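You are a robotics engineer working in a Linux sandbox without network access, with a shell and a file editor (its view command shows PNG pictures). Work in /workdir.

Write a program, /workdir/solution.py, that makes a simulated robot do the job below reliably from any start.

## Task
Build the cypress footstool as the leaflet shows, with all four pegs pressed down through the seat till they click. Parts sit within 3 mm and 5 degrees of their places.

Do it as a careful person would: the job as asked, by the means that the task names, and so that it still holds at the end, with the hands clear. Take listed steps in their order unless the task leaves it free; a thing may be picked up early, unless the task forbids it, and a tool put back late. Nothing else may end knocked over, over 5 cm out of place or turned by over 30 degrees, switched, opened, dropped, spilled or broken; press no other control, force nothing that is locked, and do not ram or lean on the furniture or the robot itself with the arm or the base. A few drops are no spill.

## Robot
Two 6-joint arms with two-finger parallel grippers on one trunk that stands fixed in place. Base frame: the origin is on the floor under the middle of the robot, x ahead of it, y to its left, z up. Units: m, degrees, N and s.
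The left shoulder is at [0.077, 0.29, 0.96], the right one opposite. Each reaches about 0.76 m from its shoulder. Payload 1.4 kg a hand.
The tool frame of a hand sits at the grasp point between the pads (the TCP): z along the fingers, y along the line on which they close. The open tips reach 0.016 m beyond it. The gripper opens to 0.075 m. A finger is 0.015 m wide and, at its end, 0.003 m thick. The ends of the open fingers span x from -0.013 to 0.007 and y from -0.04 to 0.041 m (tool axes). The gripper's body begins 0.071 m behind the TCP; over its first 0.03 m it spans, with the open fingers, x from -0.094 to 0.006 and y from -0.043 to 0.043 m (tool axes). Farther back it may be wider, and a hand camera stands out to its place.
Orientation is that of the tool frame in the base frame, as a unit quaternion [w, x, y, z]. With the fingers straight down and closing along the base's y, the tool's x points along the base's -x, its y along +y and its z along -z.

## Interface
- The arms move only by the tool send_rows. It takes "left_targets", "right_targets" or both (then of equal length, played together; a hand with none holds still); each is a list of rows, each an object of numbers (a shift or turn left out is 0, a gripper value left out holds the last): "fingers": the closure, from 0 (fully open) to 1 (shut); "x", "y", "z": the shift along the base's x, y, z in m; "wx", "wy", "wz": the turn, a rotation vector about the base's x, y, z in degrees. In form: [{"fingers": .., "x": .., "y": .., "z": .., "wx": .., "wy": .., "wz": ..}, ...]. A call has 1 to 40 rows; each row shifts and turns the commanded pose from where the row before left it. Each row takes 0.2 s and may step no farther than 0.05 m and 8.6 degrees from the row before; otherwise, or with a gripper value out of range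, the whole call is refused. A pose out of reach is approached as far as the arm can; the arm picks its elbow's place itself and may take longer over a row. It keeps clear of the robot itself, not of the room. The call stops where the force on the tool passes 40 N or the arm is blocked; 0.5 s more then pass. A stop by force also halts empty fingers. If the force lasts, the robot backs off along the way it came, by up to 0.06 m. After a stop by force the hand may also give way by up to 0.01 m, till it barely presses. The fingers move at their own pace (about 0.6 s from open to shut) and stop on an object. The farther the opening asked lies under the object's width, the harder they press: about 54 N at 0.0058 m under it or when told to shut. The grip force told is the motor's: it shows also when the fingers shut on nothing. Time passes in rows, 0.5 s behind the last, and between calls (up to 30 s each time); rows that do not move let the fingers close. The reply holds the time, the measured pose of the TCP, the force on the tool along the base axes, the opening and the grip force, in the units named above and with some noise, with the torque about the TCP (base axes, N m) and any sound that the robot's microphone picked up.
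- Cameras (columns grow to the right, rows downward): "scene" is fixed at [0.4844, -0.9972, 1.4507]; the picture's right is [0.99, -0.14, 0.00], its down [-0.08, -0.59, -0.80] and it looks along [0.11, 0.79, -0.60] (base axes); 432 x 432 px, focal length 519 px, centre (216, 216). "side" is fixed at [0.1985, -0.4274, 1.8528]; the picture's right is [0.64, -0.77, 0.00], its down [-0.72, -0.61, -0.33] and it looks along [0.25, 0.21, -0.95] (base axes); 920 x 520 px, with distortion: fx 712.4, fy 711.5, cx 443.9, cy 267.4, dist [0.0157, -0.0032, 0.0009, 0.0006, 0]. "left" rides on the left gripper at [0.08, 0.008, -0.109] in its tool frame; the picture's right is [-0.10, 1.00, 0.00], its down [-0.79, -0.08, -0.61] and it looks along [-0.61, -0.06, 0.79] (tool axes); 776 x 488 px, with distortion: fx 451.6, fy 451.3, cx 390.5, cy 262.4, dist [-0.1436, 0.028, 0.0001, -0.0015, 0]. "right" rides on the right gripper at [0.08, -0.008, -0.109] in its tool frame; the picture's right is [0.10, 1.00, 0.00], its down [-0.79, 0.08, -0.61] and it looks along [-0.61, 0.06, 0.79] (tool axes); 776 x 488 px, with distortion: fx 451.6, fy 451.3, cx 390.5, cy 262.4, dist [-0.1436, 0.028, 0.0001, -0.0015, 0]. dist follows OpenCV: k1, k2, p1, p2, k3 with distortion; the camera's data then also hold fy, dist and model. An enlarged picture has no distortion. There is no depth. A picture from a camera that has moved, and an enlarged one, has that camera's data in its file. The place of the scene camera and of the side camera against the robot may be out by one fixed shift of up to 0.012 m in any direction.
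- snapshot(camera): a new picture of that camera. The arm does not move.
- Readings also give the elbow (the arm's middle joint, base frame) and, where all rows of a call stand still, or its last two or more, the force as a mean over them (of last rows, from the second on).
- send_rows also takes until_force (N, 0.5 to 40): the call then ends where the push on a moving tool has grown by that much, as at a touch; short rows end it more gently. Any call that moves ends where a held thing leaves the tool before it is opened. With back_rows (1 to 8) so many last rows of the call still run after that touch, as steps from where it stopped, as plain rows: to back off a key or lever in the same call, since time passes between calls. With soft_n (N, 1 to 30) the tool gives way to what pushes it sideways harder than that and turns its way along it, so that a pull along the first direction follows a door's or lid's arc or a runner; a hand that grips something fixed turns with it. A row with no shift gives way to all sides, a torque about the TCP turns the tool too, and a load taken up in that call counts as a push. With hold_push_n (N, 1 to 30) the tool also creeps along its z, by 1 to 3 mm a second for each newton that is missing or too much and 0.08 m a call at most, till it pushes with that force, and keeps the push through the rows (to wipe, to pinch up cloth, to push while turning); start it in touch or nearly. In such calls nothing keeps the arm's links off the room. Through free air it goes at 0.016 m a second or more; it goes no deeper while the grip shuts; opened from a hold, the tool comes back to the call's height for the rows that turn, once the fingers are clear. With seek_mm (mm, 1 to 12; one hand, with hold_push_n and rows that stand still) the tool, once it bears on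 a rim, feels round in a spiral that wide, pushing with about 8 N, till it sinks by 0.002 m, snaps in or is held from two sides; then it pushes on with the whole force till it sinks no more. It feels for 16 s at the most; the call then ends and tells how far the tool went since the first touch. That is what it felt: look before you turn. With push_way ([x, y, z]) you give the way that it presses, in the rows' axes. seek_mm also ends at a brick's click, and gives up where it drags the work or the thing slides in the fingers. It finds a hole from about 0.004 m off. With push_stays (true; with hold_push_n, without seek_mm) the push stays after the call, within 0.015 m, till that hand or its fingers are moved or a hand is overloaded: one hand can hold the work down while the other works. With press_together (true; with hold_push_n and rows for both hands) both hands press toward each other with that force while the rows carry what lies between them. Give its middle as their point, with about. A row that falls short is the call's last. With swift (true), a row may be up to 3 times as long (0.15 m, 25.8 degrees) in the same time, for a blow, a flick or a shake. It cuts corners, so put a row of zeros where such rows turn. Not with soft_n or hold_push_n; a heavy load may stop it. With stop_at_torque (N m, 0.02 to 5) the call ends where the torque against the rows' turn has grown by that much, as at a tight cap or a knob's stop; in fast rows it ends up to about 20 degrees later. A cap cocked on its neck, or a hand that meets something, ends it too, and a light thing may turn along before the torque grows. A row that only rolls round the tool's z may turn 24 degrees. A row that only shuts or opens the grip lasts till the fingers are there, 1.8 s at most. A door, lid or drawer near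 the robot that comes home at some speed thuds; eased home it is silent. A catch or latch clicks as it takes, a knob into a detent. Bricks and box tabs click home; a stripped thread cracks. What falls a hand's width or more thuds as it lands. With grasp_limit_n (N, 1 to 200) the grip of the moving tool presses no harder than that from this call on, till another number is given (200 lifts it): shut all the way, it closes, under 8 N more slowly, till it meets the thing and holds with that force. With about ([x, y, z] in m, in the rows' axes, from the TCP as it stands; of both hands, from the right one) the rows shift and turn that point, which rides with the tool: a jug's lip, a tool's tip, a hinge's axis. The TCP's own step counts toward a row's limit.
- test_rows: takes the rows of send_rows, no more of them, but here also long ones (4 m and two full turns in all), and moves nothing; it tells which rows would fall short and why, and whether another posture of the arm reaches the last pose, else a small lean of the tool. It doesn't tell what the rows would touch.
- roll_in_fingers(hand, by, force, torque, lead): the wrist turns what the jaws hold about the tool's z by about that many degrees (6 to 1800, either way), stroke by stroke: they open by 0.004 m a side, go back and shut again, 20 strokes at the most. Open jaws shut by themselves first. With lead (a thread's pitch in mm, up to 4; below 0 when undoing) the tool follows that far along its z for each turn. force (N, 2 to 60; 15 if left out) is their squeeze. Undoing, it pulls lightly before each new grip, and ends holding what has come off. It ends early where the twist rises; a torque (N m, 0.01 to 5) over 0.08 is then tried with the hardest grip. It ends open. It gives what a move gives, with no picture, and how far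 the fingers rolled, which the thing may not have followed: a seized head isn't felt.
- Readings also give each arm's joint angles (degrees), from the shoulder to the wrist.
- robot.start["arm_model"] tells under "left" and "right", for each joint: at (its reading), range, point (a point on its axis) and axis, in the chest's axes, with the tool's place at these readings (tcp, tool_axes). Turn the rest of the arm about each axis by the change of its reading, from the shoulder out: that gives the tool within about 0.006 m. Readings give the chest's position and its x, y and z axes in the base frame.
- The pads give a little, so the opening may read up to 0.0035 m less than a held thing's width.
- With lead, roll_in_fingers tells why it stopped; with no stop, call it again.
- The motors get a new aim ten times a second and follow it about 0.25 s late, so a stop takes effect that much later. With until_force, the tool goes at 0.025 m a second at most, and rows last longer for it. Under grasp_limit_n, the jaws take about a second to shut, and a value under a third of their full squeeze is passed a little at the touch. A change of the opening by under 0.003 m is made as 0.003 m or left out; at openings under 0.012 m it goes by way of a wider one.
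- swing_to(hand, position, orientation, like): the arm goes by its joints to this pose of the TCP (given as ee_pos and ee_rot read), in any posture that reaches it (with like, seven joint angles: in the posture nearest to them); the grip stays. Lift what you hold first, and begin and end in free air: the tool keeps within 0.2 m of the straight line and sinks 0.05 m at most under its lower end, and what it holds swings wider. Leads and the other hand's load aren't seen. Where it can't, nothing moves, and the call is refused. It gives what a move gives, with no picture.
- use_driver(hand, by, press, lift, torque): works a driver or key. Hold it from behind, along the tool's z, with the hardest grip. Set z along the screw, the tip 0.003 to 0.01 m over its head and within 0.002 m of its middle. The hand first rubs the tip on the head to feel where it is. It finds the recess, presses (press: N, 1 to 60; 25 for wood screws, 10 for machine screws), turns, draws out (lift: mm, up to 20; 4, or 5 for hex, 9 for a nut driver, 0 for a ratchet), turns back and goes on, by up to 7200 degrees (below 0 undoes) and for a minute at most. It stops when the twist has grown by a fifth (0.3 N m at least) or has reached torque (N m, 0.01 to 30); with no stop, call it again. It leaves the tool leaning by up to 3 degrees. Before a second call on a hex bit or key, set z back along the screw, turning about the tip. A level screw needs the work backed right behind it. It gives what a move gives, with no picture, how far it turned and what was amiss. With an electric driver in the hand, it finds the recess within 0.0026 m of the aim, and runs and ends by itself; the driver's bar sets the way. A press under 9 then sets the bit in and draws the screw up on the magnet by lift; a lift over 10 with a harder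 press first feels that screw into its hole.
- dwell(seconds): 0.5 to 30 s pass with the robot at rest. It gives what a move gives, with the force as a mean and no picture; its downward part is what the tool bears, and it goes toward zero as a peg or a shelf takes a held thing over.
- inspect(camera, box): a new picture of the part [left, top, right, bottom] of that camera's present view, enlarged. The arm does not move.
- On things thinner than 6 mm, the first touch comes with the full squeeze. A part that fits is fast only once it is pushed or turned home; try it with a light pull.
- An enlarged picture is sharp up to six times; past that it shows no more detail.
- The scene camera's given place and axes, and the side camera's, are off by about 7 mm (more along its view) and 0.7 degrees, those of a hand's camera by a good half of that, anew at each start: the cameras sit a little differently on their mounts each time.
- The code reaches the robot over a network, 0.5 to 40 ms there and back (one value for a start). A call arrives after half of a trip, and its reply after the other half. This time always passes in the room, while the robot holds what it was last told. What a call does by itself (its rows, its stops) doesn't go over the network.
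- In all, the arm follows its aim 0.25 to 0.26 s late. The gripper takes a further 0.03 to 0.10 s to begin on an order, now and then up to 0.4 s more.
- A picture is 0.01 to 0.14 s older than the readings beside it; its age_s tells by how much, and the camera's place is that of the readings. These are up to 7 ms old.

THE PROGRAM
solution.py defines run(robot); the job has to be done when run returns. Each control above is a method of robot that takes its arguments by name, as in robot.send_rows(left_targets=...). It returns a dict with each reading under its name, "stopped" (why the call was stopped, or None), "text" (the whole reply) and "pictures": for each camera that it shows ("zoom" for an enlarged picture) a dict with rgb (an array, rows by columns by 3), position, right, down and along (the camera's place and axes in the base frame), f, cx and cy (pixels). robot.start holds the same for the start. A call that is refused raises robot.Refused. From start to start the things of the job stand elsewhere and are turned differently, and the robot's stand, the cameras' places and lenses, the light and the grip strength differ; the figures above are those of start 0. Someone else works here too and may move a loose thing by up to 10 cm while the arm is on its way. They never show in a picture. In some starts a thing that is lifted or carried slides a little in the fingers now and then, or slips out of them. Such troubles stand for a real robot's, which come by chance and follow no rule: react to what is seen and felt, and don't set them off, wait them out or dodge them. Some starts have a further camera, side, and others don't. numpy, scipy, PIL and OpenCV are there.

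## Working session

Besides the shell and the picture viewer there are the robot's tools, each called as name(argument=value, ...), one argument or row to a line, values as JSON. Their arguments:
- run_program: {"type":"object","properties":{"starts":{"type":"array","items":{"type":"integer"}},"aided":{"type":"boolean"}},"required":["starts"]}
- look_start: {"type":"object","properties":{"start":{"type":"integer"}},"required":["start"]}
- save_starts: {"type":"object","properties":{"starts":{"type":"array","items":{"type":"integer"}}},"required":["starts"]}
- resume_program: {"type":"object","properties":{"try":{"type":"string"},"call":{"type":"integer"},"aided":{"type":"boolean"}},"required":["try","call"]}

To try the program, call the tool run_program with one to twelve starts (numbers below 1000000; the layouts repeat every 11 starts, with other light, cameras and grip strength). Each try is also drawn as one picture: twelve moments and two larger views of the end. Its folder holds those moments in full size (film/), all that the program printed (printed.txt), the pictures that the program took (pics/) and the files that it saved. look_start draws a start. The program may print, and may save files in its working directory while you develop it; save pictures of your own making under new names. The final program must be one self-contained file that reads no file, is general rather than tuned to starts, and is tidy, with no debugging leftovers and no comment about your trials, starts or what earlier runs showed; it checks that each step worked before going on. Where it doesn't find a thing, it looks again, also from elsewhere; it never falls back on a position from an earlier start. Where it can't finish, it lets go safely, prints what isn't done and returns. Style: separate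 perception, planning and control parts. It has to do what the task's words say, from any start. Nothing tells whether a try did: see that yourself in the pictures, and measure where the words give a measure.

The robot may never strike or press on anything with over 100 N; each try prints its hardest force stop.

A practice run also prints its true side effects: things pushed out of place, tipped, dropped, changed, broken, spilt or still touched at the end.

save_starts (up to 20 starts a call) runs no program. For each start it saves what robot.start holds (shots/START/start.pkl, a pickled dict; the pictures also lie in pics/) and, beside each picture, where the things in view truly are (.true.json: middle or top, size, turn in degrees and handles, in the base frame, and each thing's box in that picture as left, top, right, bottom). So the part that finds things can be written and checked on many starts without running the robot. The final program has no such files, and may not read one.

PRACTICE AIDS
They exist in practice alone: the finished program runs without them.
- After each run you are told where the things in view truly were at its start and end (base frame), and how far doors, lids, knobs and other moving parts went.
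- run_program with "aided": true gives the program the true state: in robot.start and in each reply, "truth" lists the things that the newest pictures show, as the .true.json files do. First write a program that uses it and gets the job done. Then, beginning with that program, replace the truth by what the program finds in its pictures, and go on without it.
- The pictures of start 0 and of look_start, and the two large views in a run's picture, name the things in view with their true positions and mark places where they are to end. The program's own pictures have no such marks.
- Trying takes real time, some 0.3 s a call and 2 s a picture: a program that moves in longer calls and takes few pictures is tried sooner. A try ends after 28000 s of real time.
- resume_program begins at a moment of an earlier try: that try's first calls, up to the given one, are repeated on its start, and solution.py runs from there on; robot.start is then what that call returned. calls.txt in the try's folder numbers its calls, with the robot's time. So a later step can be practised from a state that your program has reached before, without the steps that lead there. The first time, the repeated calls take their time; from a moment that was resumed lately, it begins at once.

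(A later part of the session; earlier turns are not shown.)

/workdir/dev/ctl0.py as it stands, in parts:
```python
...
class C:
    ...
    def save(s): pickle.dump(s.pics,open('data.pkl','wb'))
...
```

run_program(
  starts=[200,201,202,203,204,205,206,207,208,209,210,211],
)

```text
start 200: the program ran to its end; ended at 581 s after 381 calls; force stops 0; side effects: none; picture: runs/038_start200/film.png
truly, at the start (base frame, m): footstool leg middle [0.593, 0.04, 0.806], turned -109.0 degrees; footstool leg middle [0.503, -0.146, 0.806], turned -62.0 degrees; footstool rail middle [0.586, -0.267, 0.762], turned -155.0 degrees; footstool seat middle [0.557, 0.342, 0.751], turned -45.0 degrees; cherry peg middle [0.538, 0.144, 0.746], turned 24.0 degrees; cherry peg middle [0.394, -0.002, 0.746], turned -38.0 degrees; cherry peg middle [0.453, -0.008, 0.746], turned -53.0 degrees; cherry peg middle [0.396, -0.159, 0.746], turned -46.0 degrees
truly, at the end (base frame, m): footstool leg middle [0.499, 0.067, 0.806], turned -90.0 degrees; footstool leg middle [0.5, -0.102, 0.806], turned -90.0 degrees; footstool rail middle [0.5, -0.018, 0.845], turned -90.0 degrees; footstool seat middle [0.499, -0.018, 0.879], turned -90.0 degrees; cherry peg middle [0.534, 0.143, 0.746], turned -158.0 degrees; cherry peg middle [0.506, -0.231, 0.746], turned 110.0 degrees; cherry peg middle [0.454, -0.102, 0.886], turned -46.0 degrees; cherry peg middle [0.396, -0.159, 0.746], turned -46.0 degrees; cypress footstool leaflet middle [0.869, -0.162, 0.873], turned -88.0 degrees
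SCEN seat/peg
Looking again: the seat slipped out of the fingers.
Looking again: the seat is not where it was expected.
Looking again: the seat is not where it was expected.
Looking again: the seat is not where it was expected.
Looking again: the seat is not where it was expected.
calls 381 clock 580.5

start 201: the program ran to its end; ended at 246 s after 161 calls; force stops 0; side effects: none; picture: runs/038_start201/film.png
truly, at the start (base frame, m): footstool leg middle [0.561, -0.024, 0.806], turned -87.0 degrees; footstool leg middle [0.398, -0.339, 0.806], turned -77.0 degrees; footstool rail middle [0.583, -0.178, 0.762], turned -25.0 degrees; footstool seat middle [0.493, 0.227, 0.751], turned 109.0 degrees; cherry peg middle [0.464, 0.042, 0.746], turned -87.0 degrees; cherry peg middle [0.387, 0.012, 0.746], turned -161.0 degrees; cherry peg middle [0.36, -0.098, 0.746], turned -13.0 degrees; cherry peg middle [0.327, 0.204, 0.746], turned -13.0 degrees
truly, at the end (base frame, m): footstool leg middle [0.452, -0.408, 0.806], turned -105.0 degrees; footstool leg middle [0.497, -0.245, 0.806], turned -105.0 degrees; footstool rail middle [0.474, -0.326, 0.845], turned 75.0 degrees; footstool seat middle [0.526, -0.094, 0.751], turned 160.0 degrees; cherry peg middle [0.464, 0.042, 0.746], turned -87.0 degrees; cherry peg middle [0.387, 0.012, 0.746], turned -161.0 degrees; cherry peg middle [0.357, -0.098, 0.746], turned 176.0 degrees; cherry peg middle [0.327, 0.204, 0.746], turned -13.0 degrees; cypress footstool leaflet middle [0.885, -0.147, 0.873], turned -90.0 degrees
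SCEN rail/peg
Looking again: the rail slipped out of the fingers.
calls 161 clock 246.4

start 202: the program ran to its end; ended at 635 s after 310 calls; force stops 0; side effects: none; picture: runs/038_start202/film.png
truly, at the start (base frame, m): footstool leg middle [0.609, -0.03, 0.806], turned -61.0 degrees; footstool leg middle [0.461, -0.398, 0.806], turned -93.0 degrees; footstool rail middle [0.486, -0.144, 0.762], turned -160.0 degrees; footstool seat middle [0.693, 0.19, 0.751], turned -112.0 degrees; cherry peg middle [0.478, 0.222, 0.746], turned 13.0 degrees; cherry peg middle [0.524, 0.11, 0.746], turned 15.0 degrees; cherry peg middle [0.477, -0.048, 0.746], turned -76.0 degrees; cherry peg middle [0.655, -0.192, 0.746], turned 56.0 degrees
truly, at the end (base frame, m): footstool leg middle [0.55, 0.075, 0.767], turned -112.0 degrees; footstool leg middle [0.488, -0.227, 0.806], turned -75.0 degrees; footstool rail middle [0.486, -0.144, 0.762], turned -160.0 degrees; footstool seat middle [0.587, 0.233, 0.751], turned -112.0 degrees; cherry peg middle [0.492, 0.361, 0.746], turned -50.0 degrees; cherry peg middle [0.584, -0.443, 0.746], turned 130.0 degrees
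SCEN leg/flat
Looking again: the leg slipped out of the fingers.
Looking again: the leg is not where it was.
Looking again: the leg is not where it was expected.
Looking again: the leg is not where it was expected.
Looking again: the leg is not where it was expected.
calls 310 clock 634.6

start 203: the program ran to its end; ended at 331 s after 232 calls; force stops 0; side effects: none; picture: runs/038_start203/film.png
truly, at the start (base frame, m): footstool leg middle [0.559, 0.034, 0.806], turned -87.0 degrees; footstool leg middle [0.402, -0.251, 0.806], turned -67.0 degrees; footstool rail middle [0.606, -0.114, 0.762], turned 143.0 degrees; footstool seat middle [0.564, 0.271, 0.751], turned 81.0 degrees; cherry peg middle [0.471, 0.086, 0.746], turned -57.0 degrees; cherry peg middle [0.357, 0.032, 0.746], turned 174.0 degrees; cherry peg middle [0.382, 0.084, 0.746], turned -62.0 degrees; cherry peg middle [0.413, 0.304, 0.746], turned 171.0 degrees
truly, at the end (base frame, m): footstool leg middle [0.395, -0.105, 0.806], turned -60.0 degrees; footstool leg middle [0.482, -0.251, 0.806], turned -60.0 degrees; footstool rail middle [0.439, -0.178, 0.845], turned 121.0 degrees; footstool seat middle [0.438, -0.178, 0.879], turned -59.0 degrees; cherry peg middle [0.471, 0.086, 0.746], turned -57.0 degrees; cherry peg middle [0.357, 0.032, 0.746], turned 174.0 degrees; cherry peg middle [0.442, -0.275, 0.887], turned -91.0 degrees; cherry peg middle [0.413, 0.304, 0.746], turned 175.0 degrees
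Looking again: the left arm cannot reach its aim.
SCEN seat/board
Looking again: the seat slipped out of the fingers.
Looking again: the seat is not where it was expected.
calls 232 clock 330.5

start 204: the program ran to its end; ended at 269 s after 200 calls; force stops 0; side effects: none; picture: runs/038_start204/film.png
truly, at the start (base frame, m): footstool leg middle [0.576, 0.153, 0.806], turned -79.0 degrees; footstool leg middle [0.576, -0.06, 0.806], turned -80.0 degrees; footstool rail middle [0.491, -0.221, 0.762], turned -167.0 degrees; footstool seat middle [0.619, 0.396, 0.751], turned 137.0 degrees; cherry peg middle [0.437, 0.272, 0.746], turned 163.0 degrees; cherry peg middle [0.356, 0.081, 0.746], turned 122.0 degrees; cherry peg middle [0.435, 0.494, 0.746], turned 144.0 degrees; cherry peg middle [0.421, 0.375, 0.746], turned -106.0 degrees
truly, at the end (base frame, m): footstool leg middle [0.505, 0.087, 0.806], turned -90.0 degrees; footstool leg middle [0.506, -0.082, 0.806], turned -90.0 degrees; footstool rail middle [0.505, 0.002, 0.845], turned -90.0 degrees; footstool seat middle [0.505, 0.002, 0.879], turned 90.0 degrees; cherry peg middle [0.437, 0.272, 0.746], turned 163.0 degrees; cherry peg middle [0.356, 0.081, 0.746], turned 122.0 degrees; cherry peg middle [0.551, 0.087, 0.887], turned 102.0 degrees; cherry peg middle [0.421, 0.375, 0.746], turned -106.0 degrees; cypress footstool leaflet middle [0.829, -0.091, 0.873], turned -92.0 degrees
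SCEN seat/peg
Looking again: the seat slipped out of the fingers.
calls 200 clock 268.8

start 205: the program ran to its end; ended at 312 s after 226 calls; force stops 0; side effects: none; picture: runs/038_start205/film.png
truly, at the start (base frame, m): footstool leg middle [0.54, 0.049, 0.806], turned -119.0 degrees; footstool leg middle [0.469, -0.248, 0.806], turned -91.0 degrees; footstool rail middle [0.505, -0.387, 0.762], turned -17.0 degrees; footstool seat middle [0.613, 0.226, 0.751], turned -178.0 degrees; cherry peg middle [0.315, 0.247, 0.746], turned -144.0 degrees; cherry peg middle [0.386, 0.105, 0.746], turned -38.0 degrees; cherry peg middle [0.509, -0.079, 0.746], turned 160.0 degrees; cherry peg middle [0.393, -0.02, 0.746], turned 146.0 degrees
truly, at the end (base frame, m): footstool leg middle [0.4, -0.109, 0.806], turned -75.0 degrees; footstool leg middle [0.444, -0.272, 0.806], turned -75.0 degrees; footstool rail middle [0.422, -0.19, 0.845], turned -75.0 degrees; footstool seat middle [0.423, -0.19, 0.879], turned 105.0 degrees; cherry peg middle [0.315, 0.247, 0.746], turned -144.0 degrees; cherry peg middle [0.386, 0.105, 0.746], turned -38.0 degrees; cherry peg middle [0.431, 0.038, 0.746], turned -130.0 degrees; cherry peg middle [0.393, -0.02, 0.746], turned 146.0 degrees; cypress footstool leaflet middle [0.826, -0.162, 0.873], turned -94.0 degrees
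SCEN rail/stool
Looking again: the rail slipped out of the fingers.
calls 226 clock 311.9

start 206: the program ran to its end; ended at 440 s after 269 calls; force stops 0; side effects: bs seat on the floor; picture: runs/038_start206/film.png
truly, at the start (base frame, m): footstool leg middle [0.522, 0.123, 0.806], turned -91.0 degrees; footstool leg middle [0.496, -0.175, 0.806], turned -105.0 degrees; footstool rail middle [0.574, 0.019, 0.762], turned -168.0 degrees; footstool seat middle [0.663, 0.288, 0.751], turned -157.0 degrees; cherry peg middle [0.476, 0.226, 0.746], turned -14.0 degrees; cherry peg middle [0.318, 0.236, 0.746], turned -35.0 degrees; cherry peg middle [0.401, 0.047, 0.746], turned -136.0 degrees; cherry peg middle [0.35, 0.159, 0.746], turned -145.0 degrees
truly, at the end (base frame, m): footstool leg middle [0.416, -0.09, 0.806], turned -74.0 degrees; footstool leg middle [0.464, -0.254, 0.806], turned -74.0 degrees; footstool rail middle [0.44, -0.172, 0.845], turned -73.0 degrees; footstool seat middle [0.201, -0.192, 0.043], turned 32.0 degrees; cherry peg middle [0.476, 0.226, 0.746], turned -14.0 degrees; cherry peg middle [0.318, 0.236, 0.746], turned -35.0 degrees; cherry peg middle [0.401, 0.047, 0.746], turned -136.0 degrees; cherry peg middle [0.35, 0.159, 0.746], turned -145.0 degrees
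SCEN seat/stool
Looking again: the seat slipped out of the fingers.
Looking again: the seat is not to be seen.
Looking again: the seat is not to be seen.
Looking again: the seat is not to be seen.
Giving up: the seat is not to be seen.
Not done: the seat, 4 of the 4 pegs.
calls 269 clock 440.4

start 207: the program ran to its end; ended at 381 s after 264 calls; force stops 0; side effects: none; picture: runs/038_start207/film.png
truly, at the start (base frame, m): footstool leg middle [0.536, 0.069, 0.806], turned -85.0 degrees; footstool leg middle [0.39, -0.169, 0.806], turned -70.0 degrees; footstool rail middle [0.562, -0.226, 0.762], turned -68.0 degrees; footstool seat middle [0.662, 0.283, 0.751], turned -37.0 degrees; cherry peg middle [0.323, 0.106, 0.746], turned -146.0 degrees; cherry peg middle [0.425, 0.284, 0.746], turned -6.0 degrees; cherry peg middle [0.404, 0.034, 0.746], turned -62.0 degrees; cherry peg middle [0.392, -0.056, 0.746], turned -132.0 degrees
truly, at the end (base frame, m): footstool leg middle [0.431, -0.058, 0.806], turned -75.0 degrees; footstool leg middle [0.476, -0.221, 0.806], turned -75.0 degrees; footstool rail middle [0.453, -0.139, 0.845], turned 105.0 degrees; footstool seat middle [0.453, -0.139, 0.879], turned -74.0 degrees; cherry peg middle [0.323, 0.106, 0.746], turned -146.0 degrees; cherry peg middle [0.425, 0.284, 0.746], turned -6.0 degrees; cherry peg middle [0.404, 0.033, 0.746], turned -73.0 degrees; cherry peg middle [0.52, -0.209, 0.886], turned -179.0 degrees; cypress footstool leaflet middle [0.88, -0.18, 0.873], turned -95.0 degrees
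Looking again: the peg is not where it was expected.
SCEN seat/peg
Looking again: the seat slipped out of the fingers.
Looking again: the peg cannot be moved out of the way.
Looking again: the peg cannot be moved out of the way.
Looking again: the peg is not where it was.
calls 264 clock 380.4

start 208: the program ran to its end; ended at 267 s after 205 calls; force stops 0; side effects: none; picture: runs/038_start208/film.png
truly, at the start (base frame, m): footstool leg middle [0.521, 0.057, 0.806], turned -98.0 degrees; footstool leg middle [0.422, -0.211, 0.806], turned -88.0 degrees; footstool rail middle [0.588, -0.306, 0.762], turned 120.0 degrees; footstool seat middle [0.606, 0.213, 0.751], turned 170.0 degrees; cherry peg middle [0.388, 0.178, 0.746], turned 103.0 degrees; cherry peg middle [0.403, 0.287, 0.746], turned -136.0 degrees; cherry peg middle [0.312, 0.377, 0.746], turned 170.0 degrees; cherry peg middle [0.406, 0.007, 0.746], turned 15.0 degrees
truly, at the end (base frame, m): footstool leg middle [0.402, -0.123, 0.806], turned -74.0 degrees; footstool leg middle [0.448, -0.286, 0.806], turned -74.0 degrees; footstool rail middle [0.425, -0.205, 0.845], turned -74.0 degrees; footstool seat middle [0.425, -0.205, 0.879], turned 106.0 degrees; cherry peg middle [0.388, 0.178, 0.746], turned 103.0 degrees; cherry peg middle [0.403, 0.287, 0.746], turned -136.0 degrees; cherry peg middle [0.312, 0.377, 0.746], turned 170.0 degrees; cherry peg middle [0.491, -0.274, 0.887], turned -120.0 degrees; cypress footstool leaflet middle [0.799, -0.201, 0.873], turned -90.0 degrees
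calls 205 clock 266.4

start 209: the program ran to its end; ended at 579 s after 213 calls; force stops 0; side effects: none; picture: runs/038_start209/film.png
truly, at the start (base frame, m): footstool leg middle [0.507, -0.158, 0.806], turned -99.0 degrees; footstool leg middle [0.439, -0.446, 0.806], turned -51.0 degrees; footstool rail middle [0.505, -0.261, 0.762], turned -29.0 degrees; footstool seat middle [0.512, 0.029, 0.751], turned 97.0 degrees; cherry peg middle [0.489, 0.239, 0.746], turned -110.0 degrees; cherry peg middle [0.348, -0.292, 0.746], turned 176.0 degrees; cherry peg middle [0.38, 0.189, 0.746], turned -16.0 degrees; cherry peg middle [0.313, -0.385, 0.746], turned -15.0 degrees
truly, at the end (base frame, m): footstool leg middle [0.507, -0.158, 0.806], turned -99.0 degrees; footstool leg middle [0.401, -0.179, 0.806], turned 80.0 degrees; footstool rail middle [0.429, -0.257, 0.749], turned 4.0 degrees; footstool seat middle [0.512, 0.029, 0.751], turned 97.0 degrees; cherry peg middle [0.489, 0.239, 0.746], turned -110.0 degrees; cherry peg middle [0.345, -0.291, 0.746], turned 173.0 degrees; cherry peg middle [0.38, 0.189, 0.746], turned -16.0 degrees; cherry peg middle [0.313, -0.385, 0.746], turned -15.0 degrees
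SCEN rail/peg
Looking again: the rail slipped out of the fingers.
Looking again: the leg is not where it was expected.
Looking again: the rail is not to be seen.
Looking again: the rail is not where it was.
Looking again: the rail is not to be seen.
calls 213 clock 579.2

start 210: the program ran to its end; ended at 337 s after 251 calls; force stops 0; side effects: none; picture: runs/038_start210/film.png
truly, at the start (base frame, m): footstool leg middle [0.556, 0.004, 0.806], turned -65.0 degrees; footstool leg middle [0.406, -0.234, 0.806], turned -65.0 degrees; footstool rail middle [0.429, -0.13, 0.762], turned -15.0 degrees; footstool seat middle [0.592, 0.202, 0.751], turned -142.0 degrees; cherry peg middle [0.315, 0.118, 0.746], turned -3.0 degrees; cherry peg middle [0.403, -0.021, 0.746], turned -53.0 degrees; cherry peg middle [0.343, -0.011, 0.746], turned 114.0 degrees; cherry peg middle [0.411, 0.031, 0.746], turned 50.0 degrees
truly, at the end (base frame, m): footstool leg middle [0.469, -0.33, 0.806], turned -90.0 degrees; footstool leg middle [0.469, -0.16, 0.806], turned -90.0 degrees; footstool rail middle [0.468, -0.244, 0.845], turned 90.0 degrees; footstool seat middle [0.469, -0.245, 0.879], turned -90.0 degrees; cherry peg middle [0.515, -0.329, 0.887], turned -132.0 degrees; cherry peg middle [0.403, -0.021, 0.746], turned -53.0 degrees; cherry peg middle [0.343, -0.011, 0.746], turned 114.0 degrees; cherry peg middle [0.411, 0.031, 0.746], turned 50.0 degrees; cypress footstool leaflet middle [0.769, -0.213, 0.873], turned -87.0 degrees
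SCEN seat/stool
Looking again: the seat slipped out of the fingers.
calls 251 clock 336.7

start 211: the program ran to its end; ended at 361 s after 226 calls; force stops 0; side effects: none; picture: runs/038_start211/film.png
truly, at the start (base frame, m): footstool leg middle [0.593, 0.04, 0.806], turned -109.0 degrees; footstool leg middle [0.504, -0.146, 0.806], turned -62.0 degrees; footstool rail middle [0.586, -0.267, 0.762], turned -155.0 degrees; footstool seat middle [0.556, 0.342, 0.751], turned -45.0 degrees; cherry peg middle [0.538, 0.145, 0.746], turned 24.0 degrees; cherry peg middle [0.394, -0.002, 0.746], turned -38.0 degrees; cherry peg middle [0.453, -0.008, 0.746], turned -53.0 degrees; cherry peg middle [0.396, -0.159, 0.746], turned -46.0 degrees
truly, at the end (base frame, m): footstool leg middle [0.448, -0.088, 0.806], turned -105.0 degrees; footstool leg middle [0.493, 0.076, 0.806], turned -105.0 degrees; footstool rail middle [0.471, -0.006, 0.845], turned -105.0 degrees; footstool seat middle [0.472, -0.006, 0.879], turned -105.0 degrees; cherry peg middle [0.538, 0.145, 0.746], turned 24.0 degrees; cherry peg middle [0.567, -0.363, 0.746], turned 130.0 degrees; cherry peg middle [0.563, -0.259, 0.746], turned -68.0 degrees; cherry peg middle [0.394, -0.158, 0.746], turned 147.0 degrees; cypress footstool leaflet middle [0.869, -0.162, 0.873], turned -88.0 degrees
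SCEN leg/flat
Looking again: the leg slipped out of the fingers.
Looking again: the rail is not where it was expected.
calls 226 clock 361.3
```

```bash
cd /workdir; show(){ echo "=== $1"; awk '/^SCEN .* \[/{p=1} p' runs/038_start$1/log.txt | grep -v '^   [0-9]\|^park\|^withdraw\|^survey\|^== step\|^let_go' | sed 's/ tool.*//' | awk '/^search/{s=1;print;next} /^ look [0-9]+ [lr] /&&s{n++;next} {s=0;print}' | cut -c1-150 | head -$2; }; show 200 34; show 202 30; show 209 26
```

```text
=== 200
SCEN seat/peg [539.6 235.3 768.0] y86.3 t0.0
!! TROUBLE at 167 the seat slipped out of the fingers < transfer fit_in staged
 look 174 iclr 1.2s B 0.96/256 R 0.94/121 P 0.95/39 P 0.94/36 P 0.00/26 P 0.98/36
 look 174 iclr 1.2s B 0.95/256 R 0.90/121 P 0.95/39 P 0.94/36 P 0.98/36 S 0.61/431
search 
= site [496.1 -24.1 740.0] y90.5 t0.0 built 3 leg[-0.2 -0.1 0.0] y-0.1 t0.0 leg[0.2 0.1 -0.0] y-0.2 t0.0 rail[-0.2 -0.4 0.7] y-0.2 t0.2   ['peg']
take left seat [545.8 236.6 740.0] y86.2 t0.0  
 look 214 lr 2.0s S 0.36/391 d[2.3 -1.7 0.0] 1.4
 look 214 lr 1.6s S 0.37/391
!! TROUBLE at 214 the seat is not where it was expected < transfer take grasp look
 look 221 iclr 1.7s B 0.96/257 R 0.92/122 P 1.00/39 P 0.96/36 P 0.97/36 S 0.61/429
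search 
= site [496.1 -24.1 740.0] y90.5 t0.0 built 3 leg[-0.2 -0.0 0.0] y-0.0 t0.0 leg[0.2 0.1 -0.0] y-0.2 t0.0 rail[-0.4 -0.4 0.7] y-0.3 t0.3   ['peg']
take left seat [545.7 236.8 740.0] y86.2 t0.0  
 look 261 lr 2.4s S 0.42/403 d[2.6 -1.9 0.0] 1.5
 look 261 lr 2.1s S 0.33/405 d[2.6 -1.5 0.0] 1.6
!! TROUBLE at 261 the seat is not where it was expected < transfer take grasp look
 look 268 iclr 2.0s B 0.96/256 R 0.95/122 P 0.98/39 P 0.97/36 P 0.97/36 S 0.61/429
search 
= site [496.5 -24.1 740.0] y90.4 t0.0 built 3 leg[-0.1 -0.0 -0.0] y-0.1 t0.0 leg[-0.0 0.1 -0.0] y-0.1 t0.0 rail[-0.3 -0.5 0.8] y-0.2 t0.3   
take left seat [544.3 236.2 740.1] y85.6 t0.0  
 look 275 lr 2.5s b 0.69/303 r 0.62/81 S 0.42/411 d[1.6 0.6 -0.0] 1.3 p 0.00/17
 look 275 lr 2.6s S 0.45/407 d[2.4 -0.9 -0.0] 1.1 p 0.00/23
!! TROUBLE at 275 the seat is not where it was expected < transfer take grasp look
 look 282 iclr 2.6s B 0.95/256 R 0.92/122 P 0.99/39 P 0.95/36 P 0.97/36 S 0.62/428 P 0.30/23
search 
= site [496.5 -23.7 740.0] y90.4 t0.0 built 3 leg[0.1 -0.0 -0.0] y-0.2 t0.0 leg[-0.1 0.1 0.0] y-0.1 t0.0 rail[-0.4 -0.6 0.8] y-0.1 t0.6   ['peg']
take left seat [541.9 232.9 740.1] y85.2 t0.0  
 look 292 lr 2.0s S 0.43/393 d[4.9 2.6 -0.0] 1.5
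 look 292 lr 2.0s S 0.46/394 d[4.9 2.8 -0.0] 1.5
!! TROUBLE at 292 the seat is not where it was expected < transfer take grasp look
 look 299 iclr 1.9s B 0.94/257 R 0.94/119 P 0.95/38 P 0.92/36 P 0.98/37 S 0.61/428
search 
= site [496.8 -24.2 740.0] y90.3 t0.0 built 3 leg[-0.1 -0.0 -0.0] y-0.1 t0.0 leg[0.1 0.0 0.0] y-0.0 t0.0 rail[0.0 -0.5 1.0] y-0.1 t0.5   ['peg']
=== 202
SCEN leg/flat [599.4 7.3 752.0] y123.9 t18.0
!! TROUBLE at 127 the leg slipped out of the fingers < transfer put_down staged
 look 134 iclr 2.3s S 0.89/366 L 0.93/270 B 0.96/288 R 0.93/186 P 0.08/35 P 1.00/31 P 0.98/44 P 0.00/35
search 
= site [460.0 -150.0 740.0] y105.0 t0.0 built 0   ['peg', 'peg']
take right leg [455.9 -404.3 740.0] y87.1 t0.0  
 look 173 rl 0.4s L 0.90/349 d[0.2 0.5 0.0] 0.0
 look 176 r 0.2s L 0.91/120 d[0.1 -0.5 -0.0] 0.0
put_down right  
 look 183 rl 0.7s L* 0.86/224 d[0.4 0.1 1.0] 0.2 s 0.26/130 l 0.00/9
 look 188 r 0.4s s 0.29/154 L 0.85/129 d[-0.8 1.0 0.0] 0.3
= site [459.6 -149.7 740.0] y105.2 t0.0 built 1 leg[0.0 -0.0 0.0] y-0.0 t0.0   ['peg', 'peg']
 look 191 ir 0.9s S 0.67/197 L 0.90/134 B 0.94/108 R 0.98/74 P 1.00/12 P 1.00/10 L 0.08/134
!! TROUBLE at 191 the leg is not where it was < glance
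 look 197 iclr 3.0s S 0.83/337 L 0.94/224 B 0.97/164 R 0.94/185 P 0.96/51 P 0.98/45 L 0.24/219
search 
= site [459.8 -150.1 740.0] y105.3 t0.0 built 1 leg[0.0 0.0 0.0] y0.0 t0.0   ['peg', 'peg']
take left leg [344.0 239.9 807.5] y0.2 t90.0  
 look 236 lr 1.6s L 0.13/312 d[9.4 0.1 -0.0] 0.2
 look 236 lr 1.8s L 0.12/310 d[9.5 0.1 -0.0] 0.2
!! TROUBLE at 236 the leg is not where it was expected < transfer take grasp look
 look 243 iclr 5.3s S 0.82/338 L 0.95/224 B 0.94/145 R 0.94/181 P 0.96/51 P 0.98/44 L 0.28/226
search 
= site [459.9 -149.8 740.0] y105.2 t0.0 built 1 leg[0.0 0.0 0.0] y-0.0 t0.0   ['peg', 'peg']
take right leg [345.1 236.7 807.5] y0.2 t90.0  
 look 282 rl 1.9s L 0.13/225
 look 282 rl 1.6s L 0.17/280
!! TROUBLE at 282 the leg is not where it was expected < transfer take grasp look
 look 289 iclr 6.6s S 0.84/357 L 0.94/238 B 0.96/159 R 0.94/194 P 0.98/51 P 0.96/46 L 0.26/207
search 
=== 209
SCEN rail/peg [438.9 -274.7 768.0] y-175.2 t0.0
!! TROUBLE at 20 the rail slipped out of the fingers < transfer put_down staged
 look 27 iclr 1.6s S 0.99/394 L 0.95/246 L 0.94/390 B 0.95/242 P 0.92/61 P 0.96/52 P 0.50/41 P 1.00/26
 look 27 iclr 1.7s S 0.99/394 L 0.95/245 L 0.93/390 B 0.96/242 P 0.92/61 P 0.95/52 R 0.44/245 P 0.95/19 P 0.98/27
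 look 27 iclr 1.7s S 0.99/394 L 0.95/245 L 0.93/390 B 0.96/242 P 0.92/61 P 0.95/52 R 0.44/244 P 0.95/19 P 0.97/27
search 
= site [480.0 -375.0 740.0] y60.0 t0.0 built 0 leg[7.1 -2.3 0.0] y69.1 t0.0   
take right leg [443.0 -443.6 740.0] y129.1 t0.0  
 look 64 rl 0.5s L 0.83/394 d[0.7 0.4 -0.0] 0.3 p 0.64/32
 look 67 r 0.3s l 0.53/9 L 0.75/106 p 0.64/36
put_down right  
 look 74 rc 0.4s L* 0.89/214 d[-1.0 0.5 -0.1] 0.3
 look 81 r 0.5s L 0.16/121
 look 81 r 0.4s L 0.08/110
!! TROUBLE at 81 the leg is not where it was expected < transfer put_down look
 look 88 iclr 4.2s S 0.99/391 L 0.94/238 L 0.27/177 B 0.96/235 P 0.90/61 P 0.92/53 R 0.05/169 P 0.76/41 P 0.98/34
 look 88 iclr 1.5s S 0.99/391 L 0.95/246 B 0.96/235 P 0.90/61 P 0.93/53 L 0.90/322 R 0.35/225 P 0.93/25 P 0.97/34
search 
!! TROUBLE at 123 the rail is not to be seen < recover
 look 130 iclr 1.5s S 0.99/382 L 0.94/237 B 0.94/154 P 0.70/48 P 0.95/44 P 0.94/41 P 0.99/60 L 0.95/326
 look 130 iclr 1.6s S 0.99/382 L 0.94/238 B 0.94/155 P 0.82/35 P 0.95/44 P 0.92/41 P 1.00/60 L 0.94/326 R 0.41/244
search 
= site [460.0 -375.0 740.0] y60.0 t0.0 built 0 leg[-9.7 -4.4 11.0] y76.2 t90.0   
take right leg [501.4 -312.0 751.0] y-43.8 t90.0  
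 look 169 rl 0.9s L 0.78/400 d[-1.0 0.1 0.0] 0.0
 look 172 r 0.8s b 0.51/35 L 0.66/190
```

```bash
cd /workdir; python - <<'E'
from PIL import Image, ImageDraw
ims=[]
for s in (200,202,209):
    im=Image.open(f'runs/038_start{s}/film.png').convert('RGB'); w,h=im.size; ims.append(im.crop((0,600,w,h)))
out=Image.new('RGB',(1280,1200))
for k,im in enumerate(ims): out.paste(im,(0,400*k))
out.save('view/m1.png')
E
```

```text
(no output)
```

View /workdir/view/m1.png

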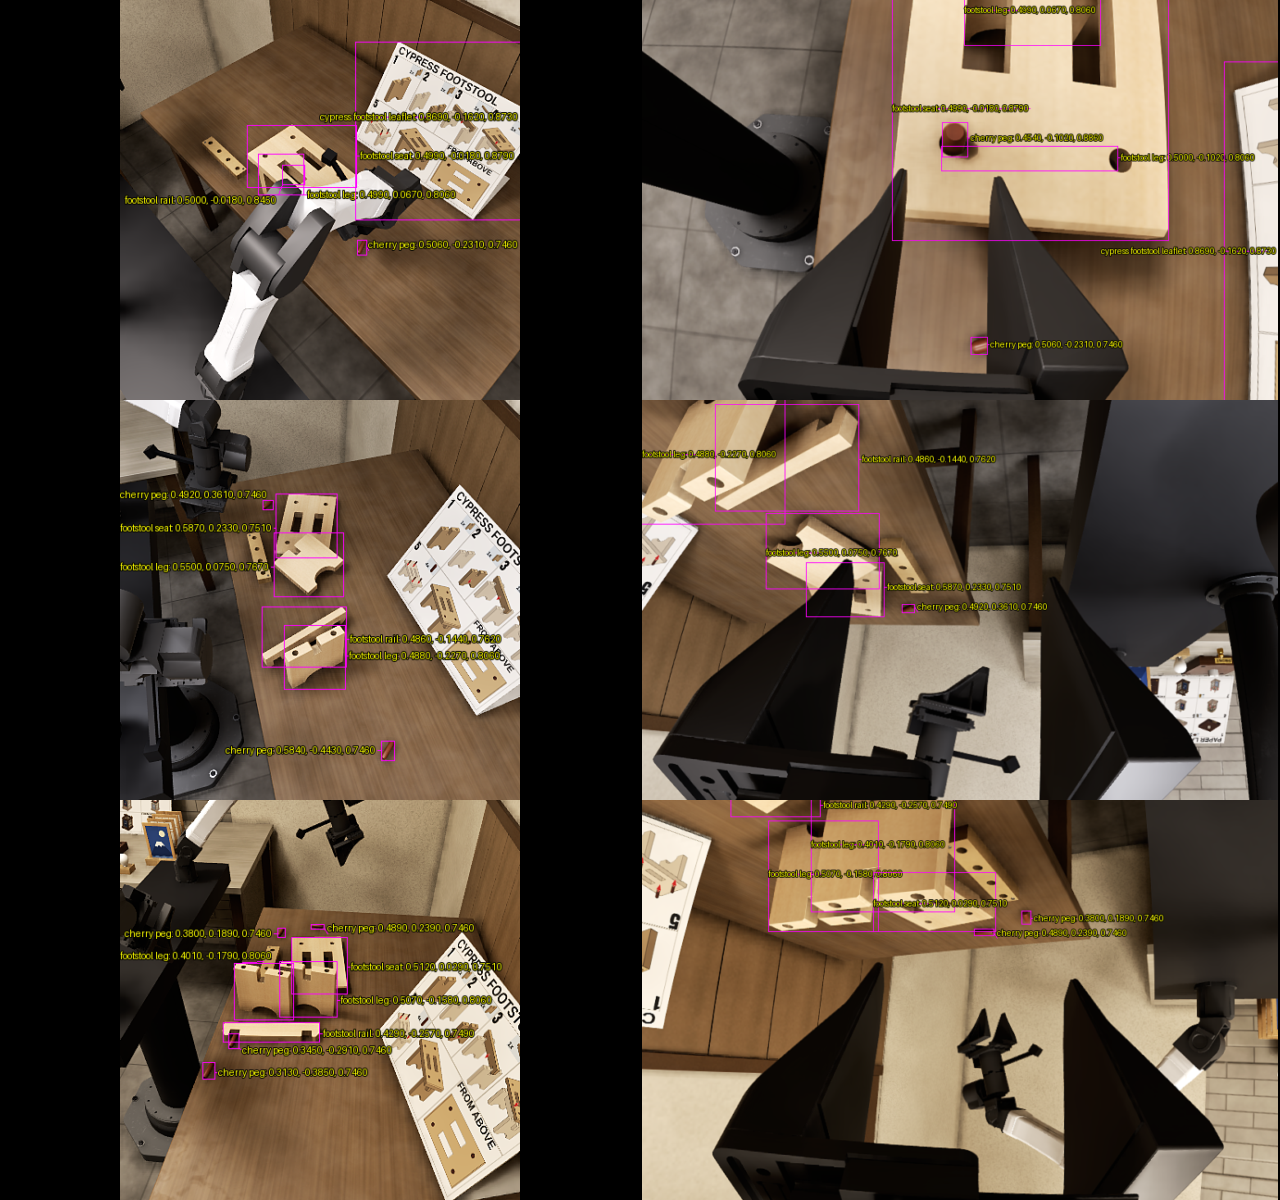

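```bash
cd /workdir && ls && wc -l src/*.py && diff -r src_034 src | head -300
```

```text
__pycache__
dev
mc
pics
runs
shots
solution.py
solution_034.py.bak
src
src_019
src_021
src_027
src_029
src_032
src_034
start0
view
   126 src/a_base.py
   237 src/b_parts.py
   251 src/c_arm.py
   420 src/d_fit.py
   139 src/e_find.py
   352 src/f_world.py
   324 src/g1_space.py
   542 src/g2_moves.py
    94 src/g3_stool.py
   155 src/h_control.py
   269 src/i_skills.py
   219 src/j_job.py
     8 src/z_main.py
  3136 total
diff -r src_034/f_world.py src/f_world.py
30a31,43
> @dataclass
> class Find:
>     """A body that may be there, with the share of its edge samples that the pictures bear out, and their number."""
> 
>     body: Body
>     share: float
>     count: float
> 
>     @property
>     def score(self):
>         return (self.share - 0.5) * math.sqrt(self.count)
> 
> 
251c264,265
<                 self._recall(self.bodies[-1])
---
>                 if self.bodies[-1].shape is SEAT and not on_table(SEAT, self.bodies[-1].pose):
>                     self._recall(self.bodies[-1], boards)
252a267,269
>         for body in [body for body in self.bodies if body.shape is not PEG and body.floor is None and on_table(body.shape, body.pose)]:
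>             self._recall(body, [PEG])
>             self._weed(views, trusted)
266,269c283,286
<     def _recall(self, found):
<         """Takes back the boards that seemed gone only because a seat had landed over them."""
<         for body in self.weeded[::-1] if found.shape is SEAT and found.floor is None else []:
<             if body.shape in set(self.missing()) - {PEG} and norm((body.middle - found.middle)[:2]) < SEAT.radius:
---
>     def _recall(self, board, shapes):
>         """Takes back the bodies of these shapes that seemed gone only because a board had landed over them."""
>         for body in self.weeded[::-1]:
>             if body.shape in set(self.missing()) & set(shapes) and norm((body.middle - board.middle)[:2]) < board.shape.radius:
288c305,306
<         guesses = [Body(PEG, guess) for guess in peg_guesses(view, TABLE)]
---
>         edge = 0.0 if self.table is None else self.table.low[0] - 0.04
>         guesses = [Body(PEG, guess) for guess in peg_guesses(view, TABLE) if guess[0, 3] > edge]
303,307c321,338
<                 share, expected = fit.refine([view], [body], (4, 3)).refine(witnesses, [body], (4, 2.5)).support()
<                 found.append(((share - 0.5) * math.sqrt(expected), body))
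<         for score, body in sorted(found, key=lambda entry: -entry[0]):
<             if score > (0.4 if body.shape is PEG else 0.8) and body.shape in self.missing() and not self._is_taken(body, view):
<                 self.add(body, SURVEYED if body.floor is None else FRESH)
---
>                 found.append(Find(body, *fit.refine([view], [body], (4, 3)).refine(witnesses, [body], (4, 2.5)).support()))
>         for find in sorted(found, key=lambda find: -find.score):
>             shape = find.body.shape
>             if shape in self.missing() and not self._is_taken(find.body, view):
>                 if self.table is not None and shape is not PEG and find.body.floor == TABLE and 0.3 < find.share < 0.8:
>                     find = self._propped(find, sorted(witnesses, key=lambda witness: witness is not view))
>                 if find.score > (0.4 if shape is PEG else 0.8):
>                     self.add(find.body, SURVEYED if find.body.floor is None else FRESH)
> 
>     def _propped(self, level, views):
>         """The same board with one side resting on something, if that fits the views clearly better than lying level."""
>         body = Body(level.body.shape, raised(level.body.pose, 0.006), None)
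>         fit = Fit(views, [Tie(body, body.pose, spread((0.006, 0.006, 0.008), (6, 6, 3)))], self.solids())
>         for view in views:
>             fit.align(view, [body])
>         tilted = Find(body, *fit.refine(views, [body], (4, 2.5)).support())
>         rests = abs(body.corners[:, 2].min() - TABLE) < 0.006
>         return tilted if rests and tilted.share > max(level.share + 0.1, 0.65) else level
diff -r src_034/g1_space.py src/g1_space.py
246a247,255
> def choose_lift(arm, obstacles):
>     """The pose straight over a hand at which its load is well above what lies under it, as far as the arm gets there."""
>     tools = np.array([raised(arm.tool.pose, height) for height in np.linspace(0, 0.06, 5)])
>     tools = tools[:max(np.cumprod(arm.room(arm.solve(tools)) > 0).sum(), 1)]
>     points = spread_over(tools @ arm.in_hand, outer_skin(arm.load.shape))
>     is_over = clearances(np.c_[points[0, :, :2], np.full(points.shape[1], TABLE + 0.01)], shadows(obstacles)).min() < 0.005
>     return tools[np.minimum(clearances(points, obstacles).min(1), AMPLE).argmax() * is_over]
> 
> 
diff -r src_034/g2_moves.py src/g2_moves.py
11c11
< RISE = {LEG: LIFT, RAIL: 0.064, SEAT: 0.03, PEG: 0.028}  # how far above its place in the stool a part is first brought
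---
> RISE = {LEG: LIFT, RAIL: 0.082, SEAT: 0.03, PEG: 0.028}  # how far over its place a part is brought: clear even if it slides in the fingers
186c186
<         sites += [layout[leg] @ place for leg in legs if layout[leg][2, 2] > 0.99 for place in LEG_PLACES]
---
>         sites += [layout[leg] @ place for leg in legs if layout[leg][2, 2] > 0.9999 for place in LEG_PLACES]
diff -r src_034/i_skills.py src/i_skills.py
161,165c161,164
<         """Lifts an empty hand away from the table, where things may no longer be as they were known."""
<         if arm.load is None:
<             goal = choose_retreat(arm, self.obstacles(arm))
<             if goal[2, 3] > arm.tool.pose[2, 3] + 0.01:
<                 self.mover.slide(arm, goal)
---
>         """Lifts a hand away from the things, which may no longer be as they were known."""
>         goal = (choose_retreat if arm.load is None else choose_lift)(arm, self.obstacles(arm))
>         if goal[2, 3] > arm.tool.pose[2, 3] + 0.01:
>             self.mover.slide(arm, goal)
193a193,196
>         if body.shape is RAIL:
>             self.steer(arm, raised(entry(), RAIL_NOTCH_DEEP), 2 * POISE, 0.002)
>             self.eyes.unsure(body, SURVEYED)
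>             self.look(arm, focus, close)
```

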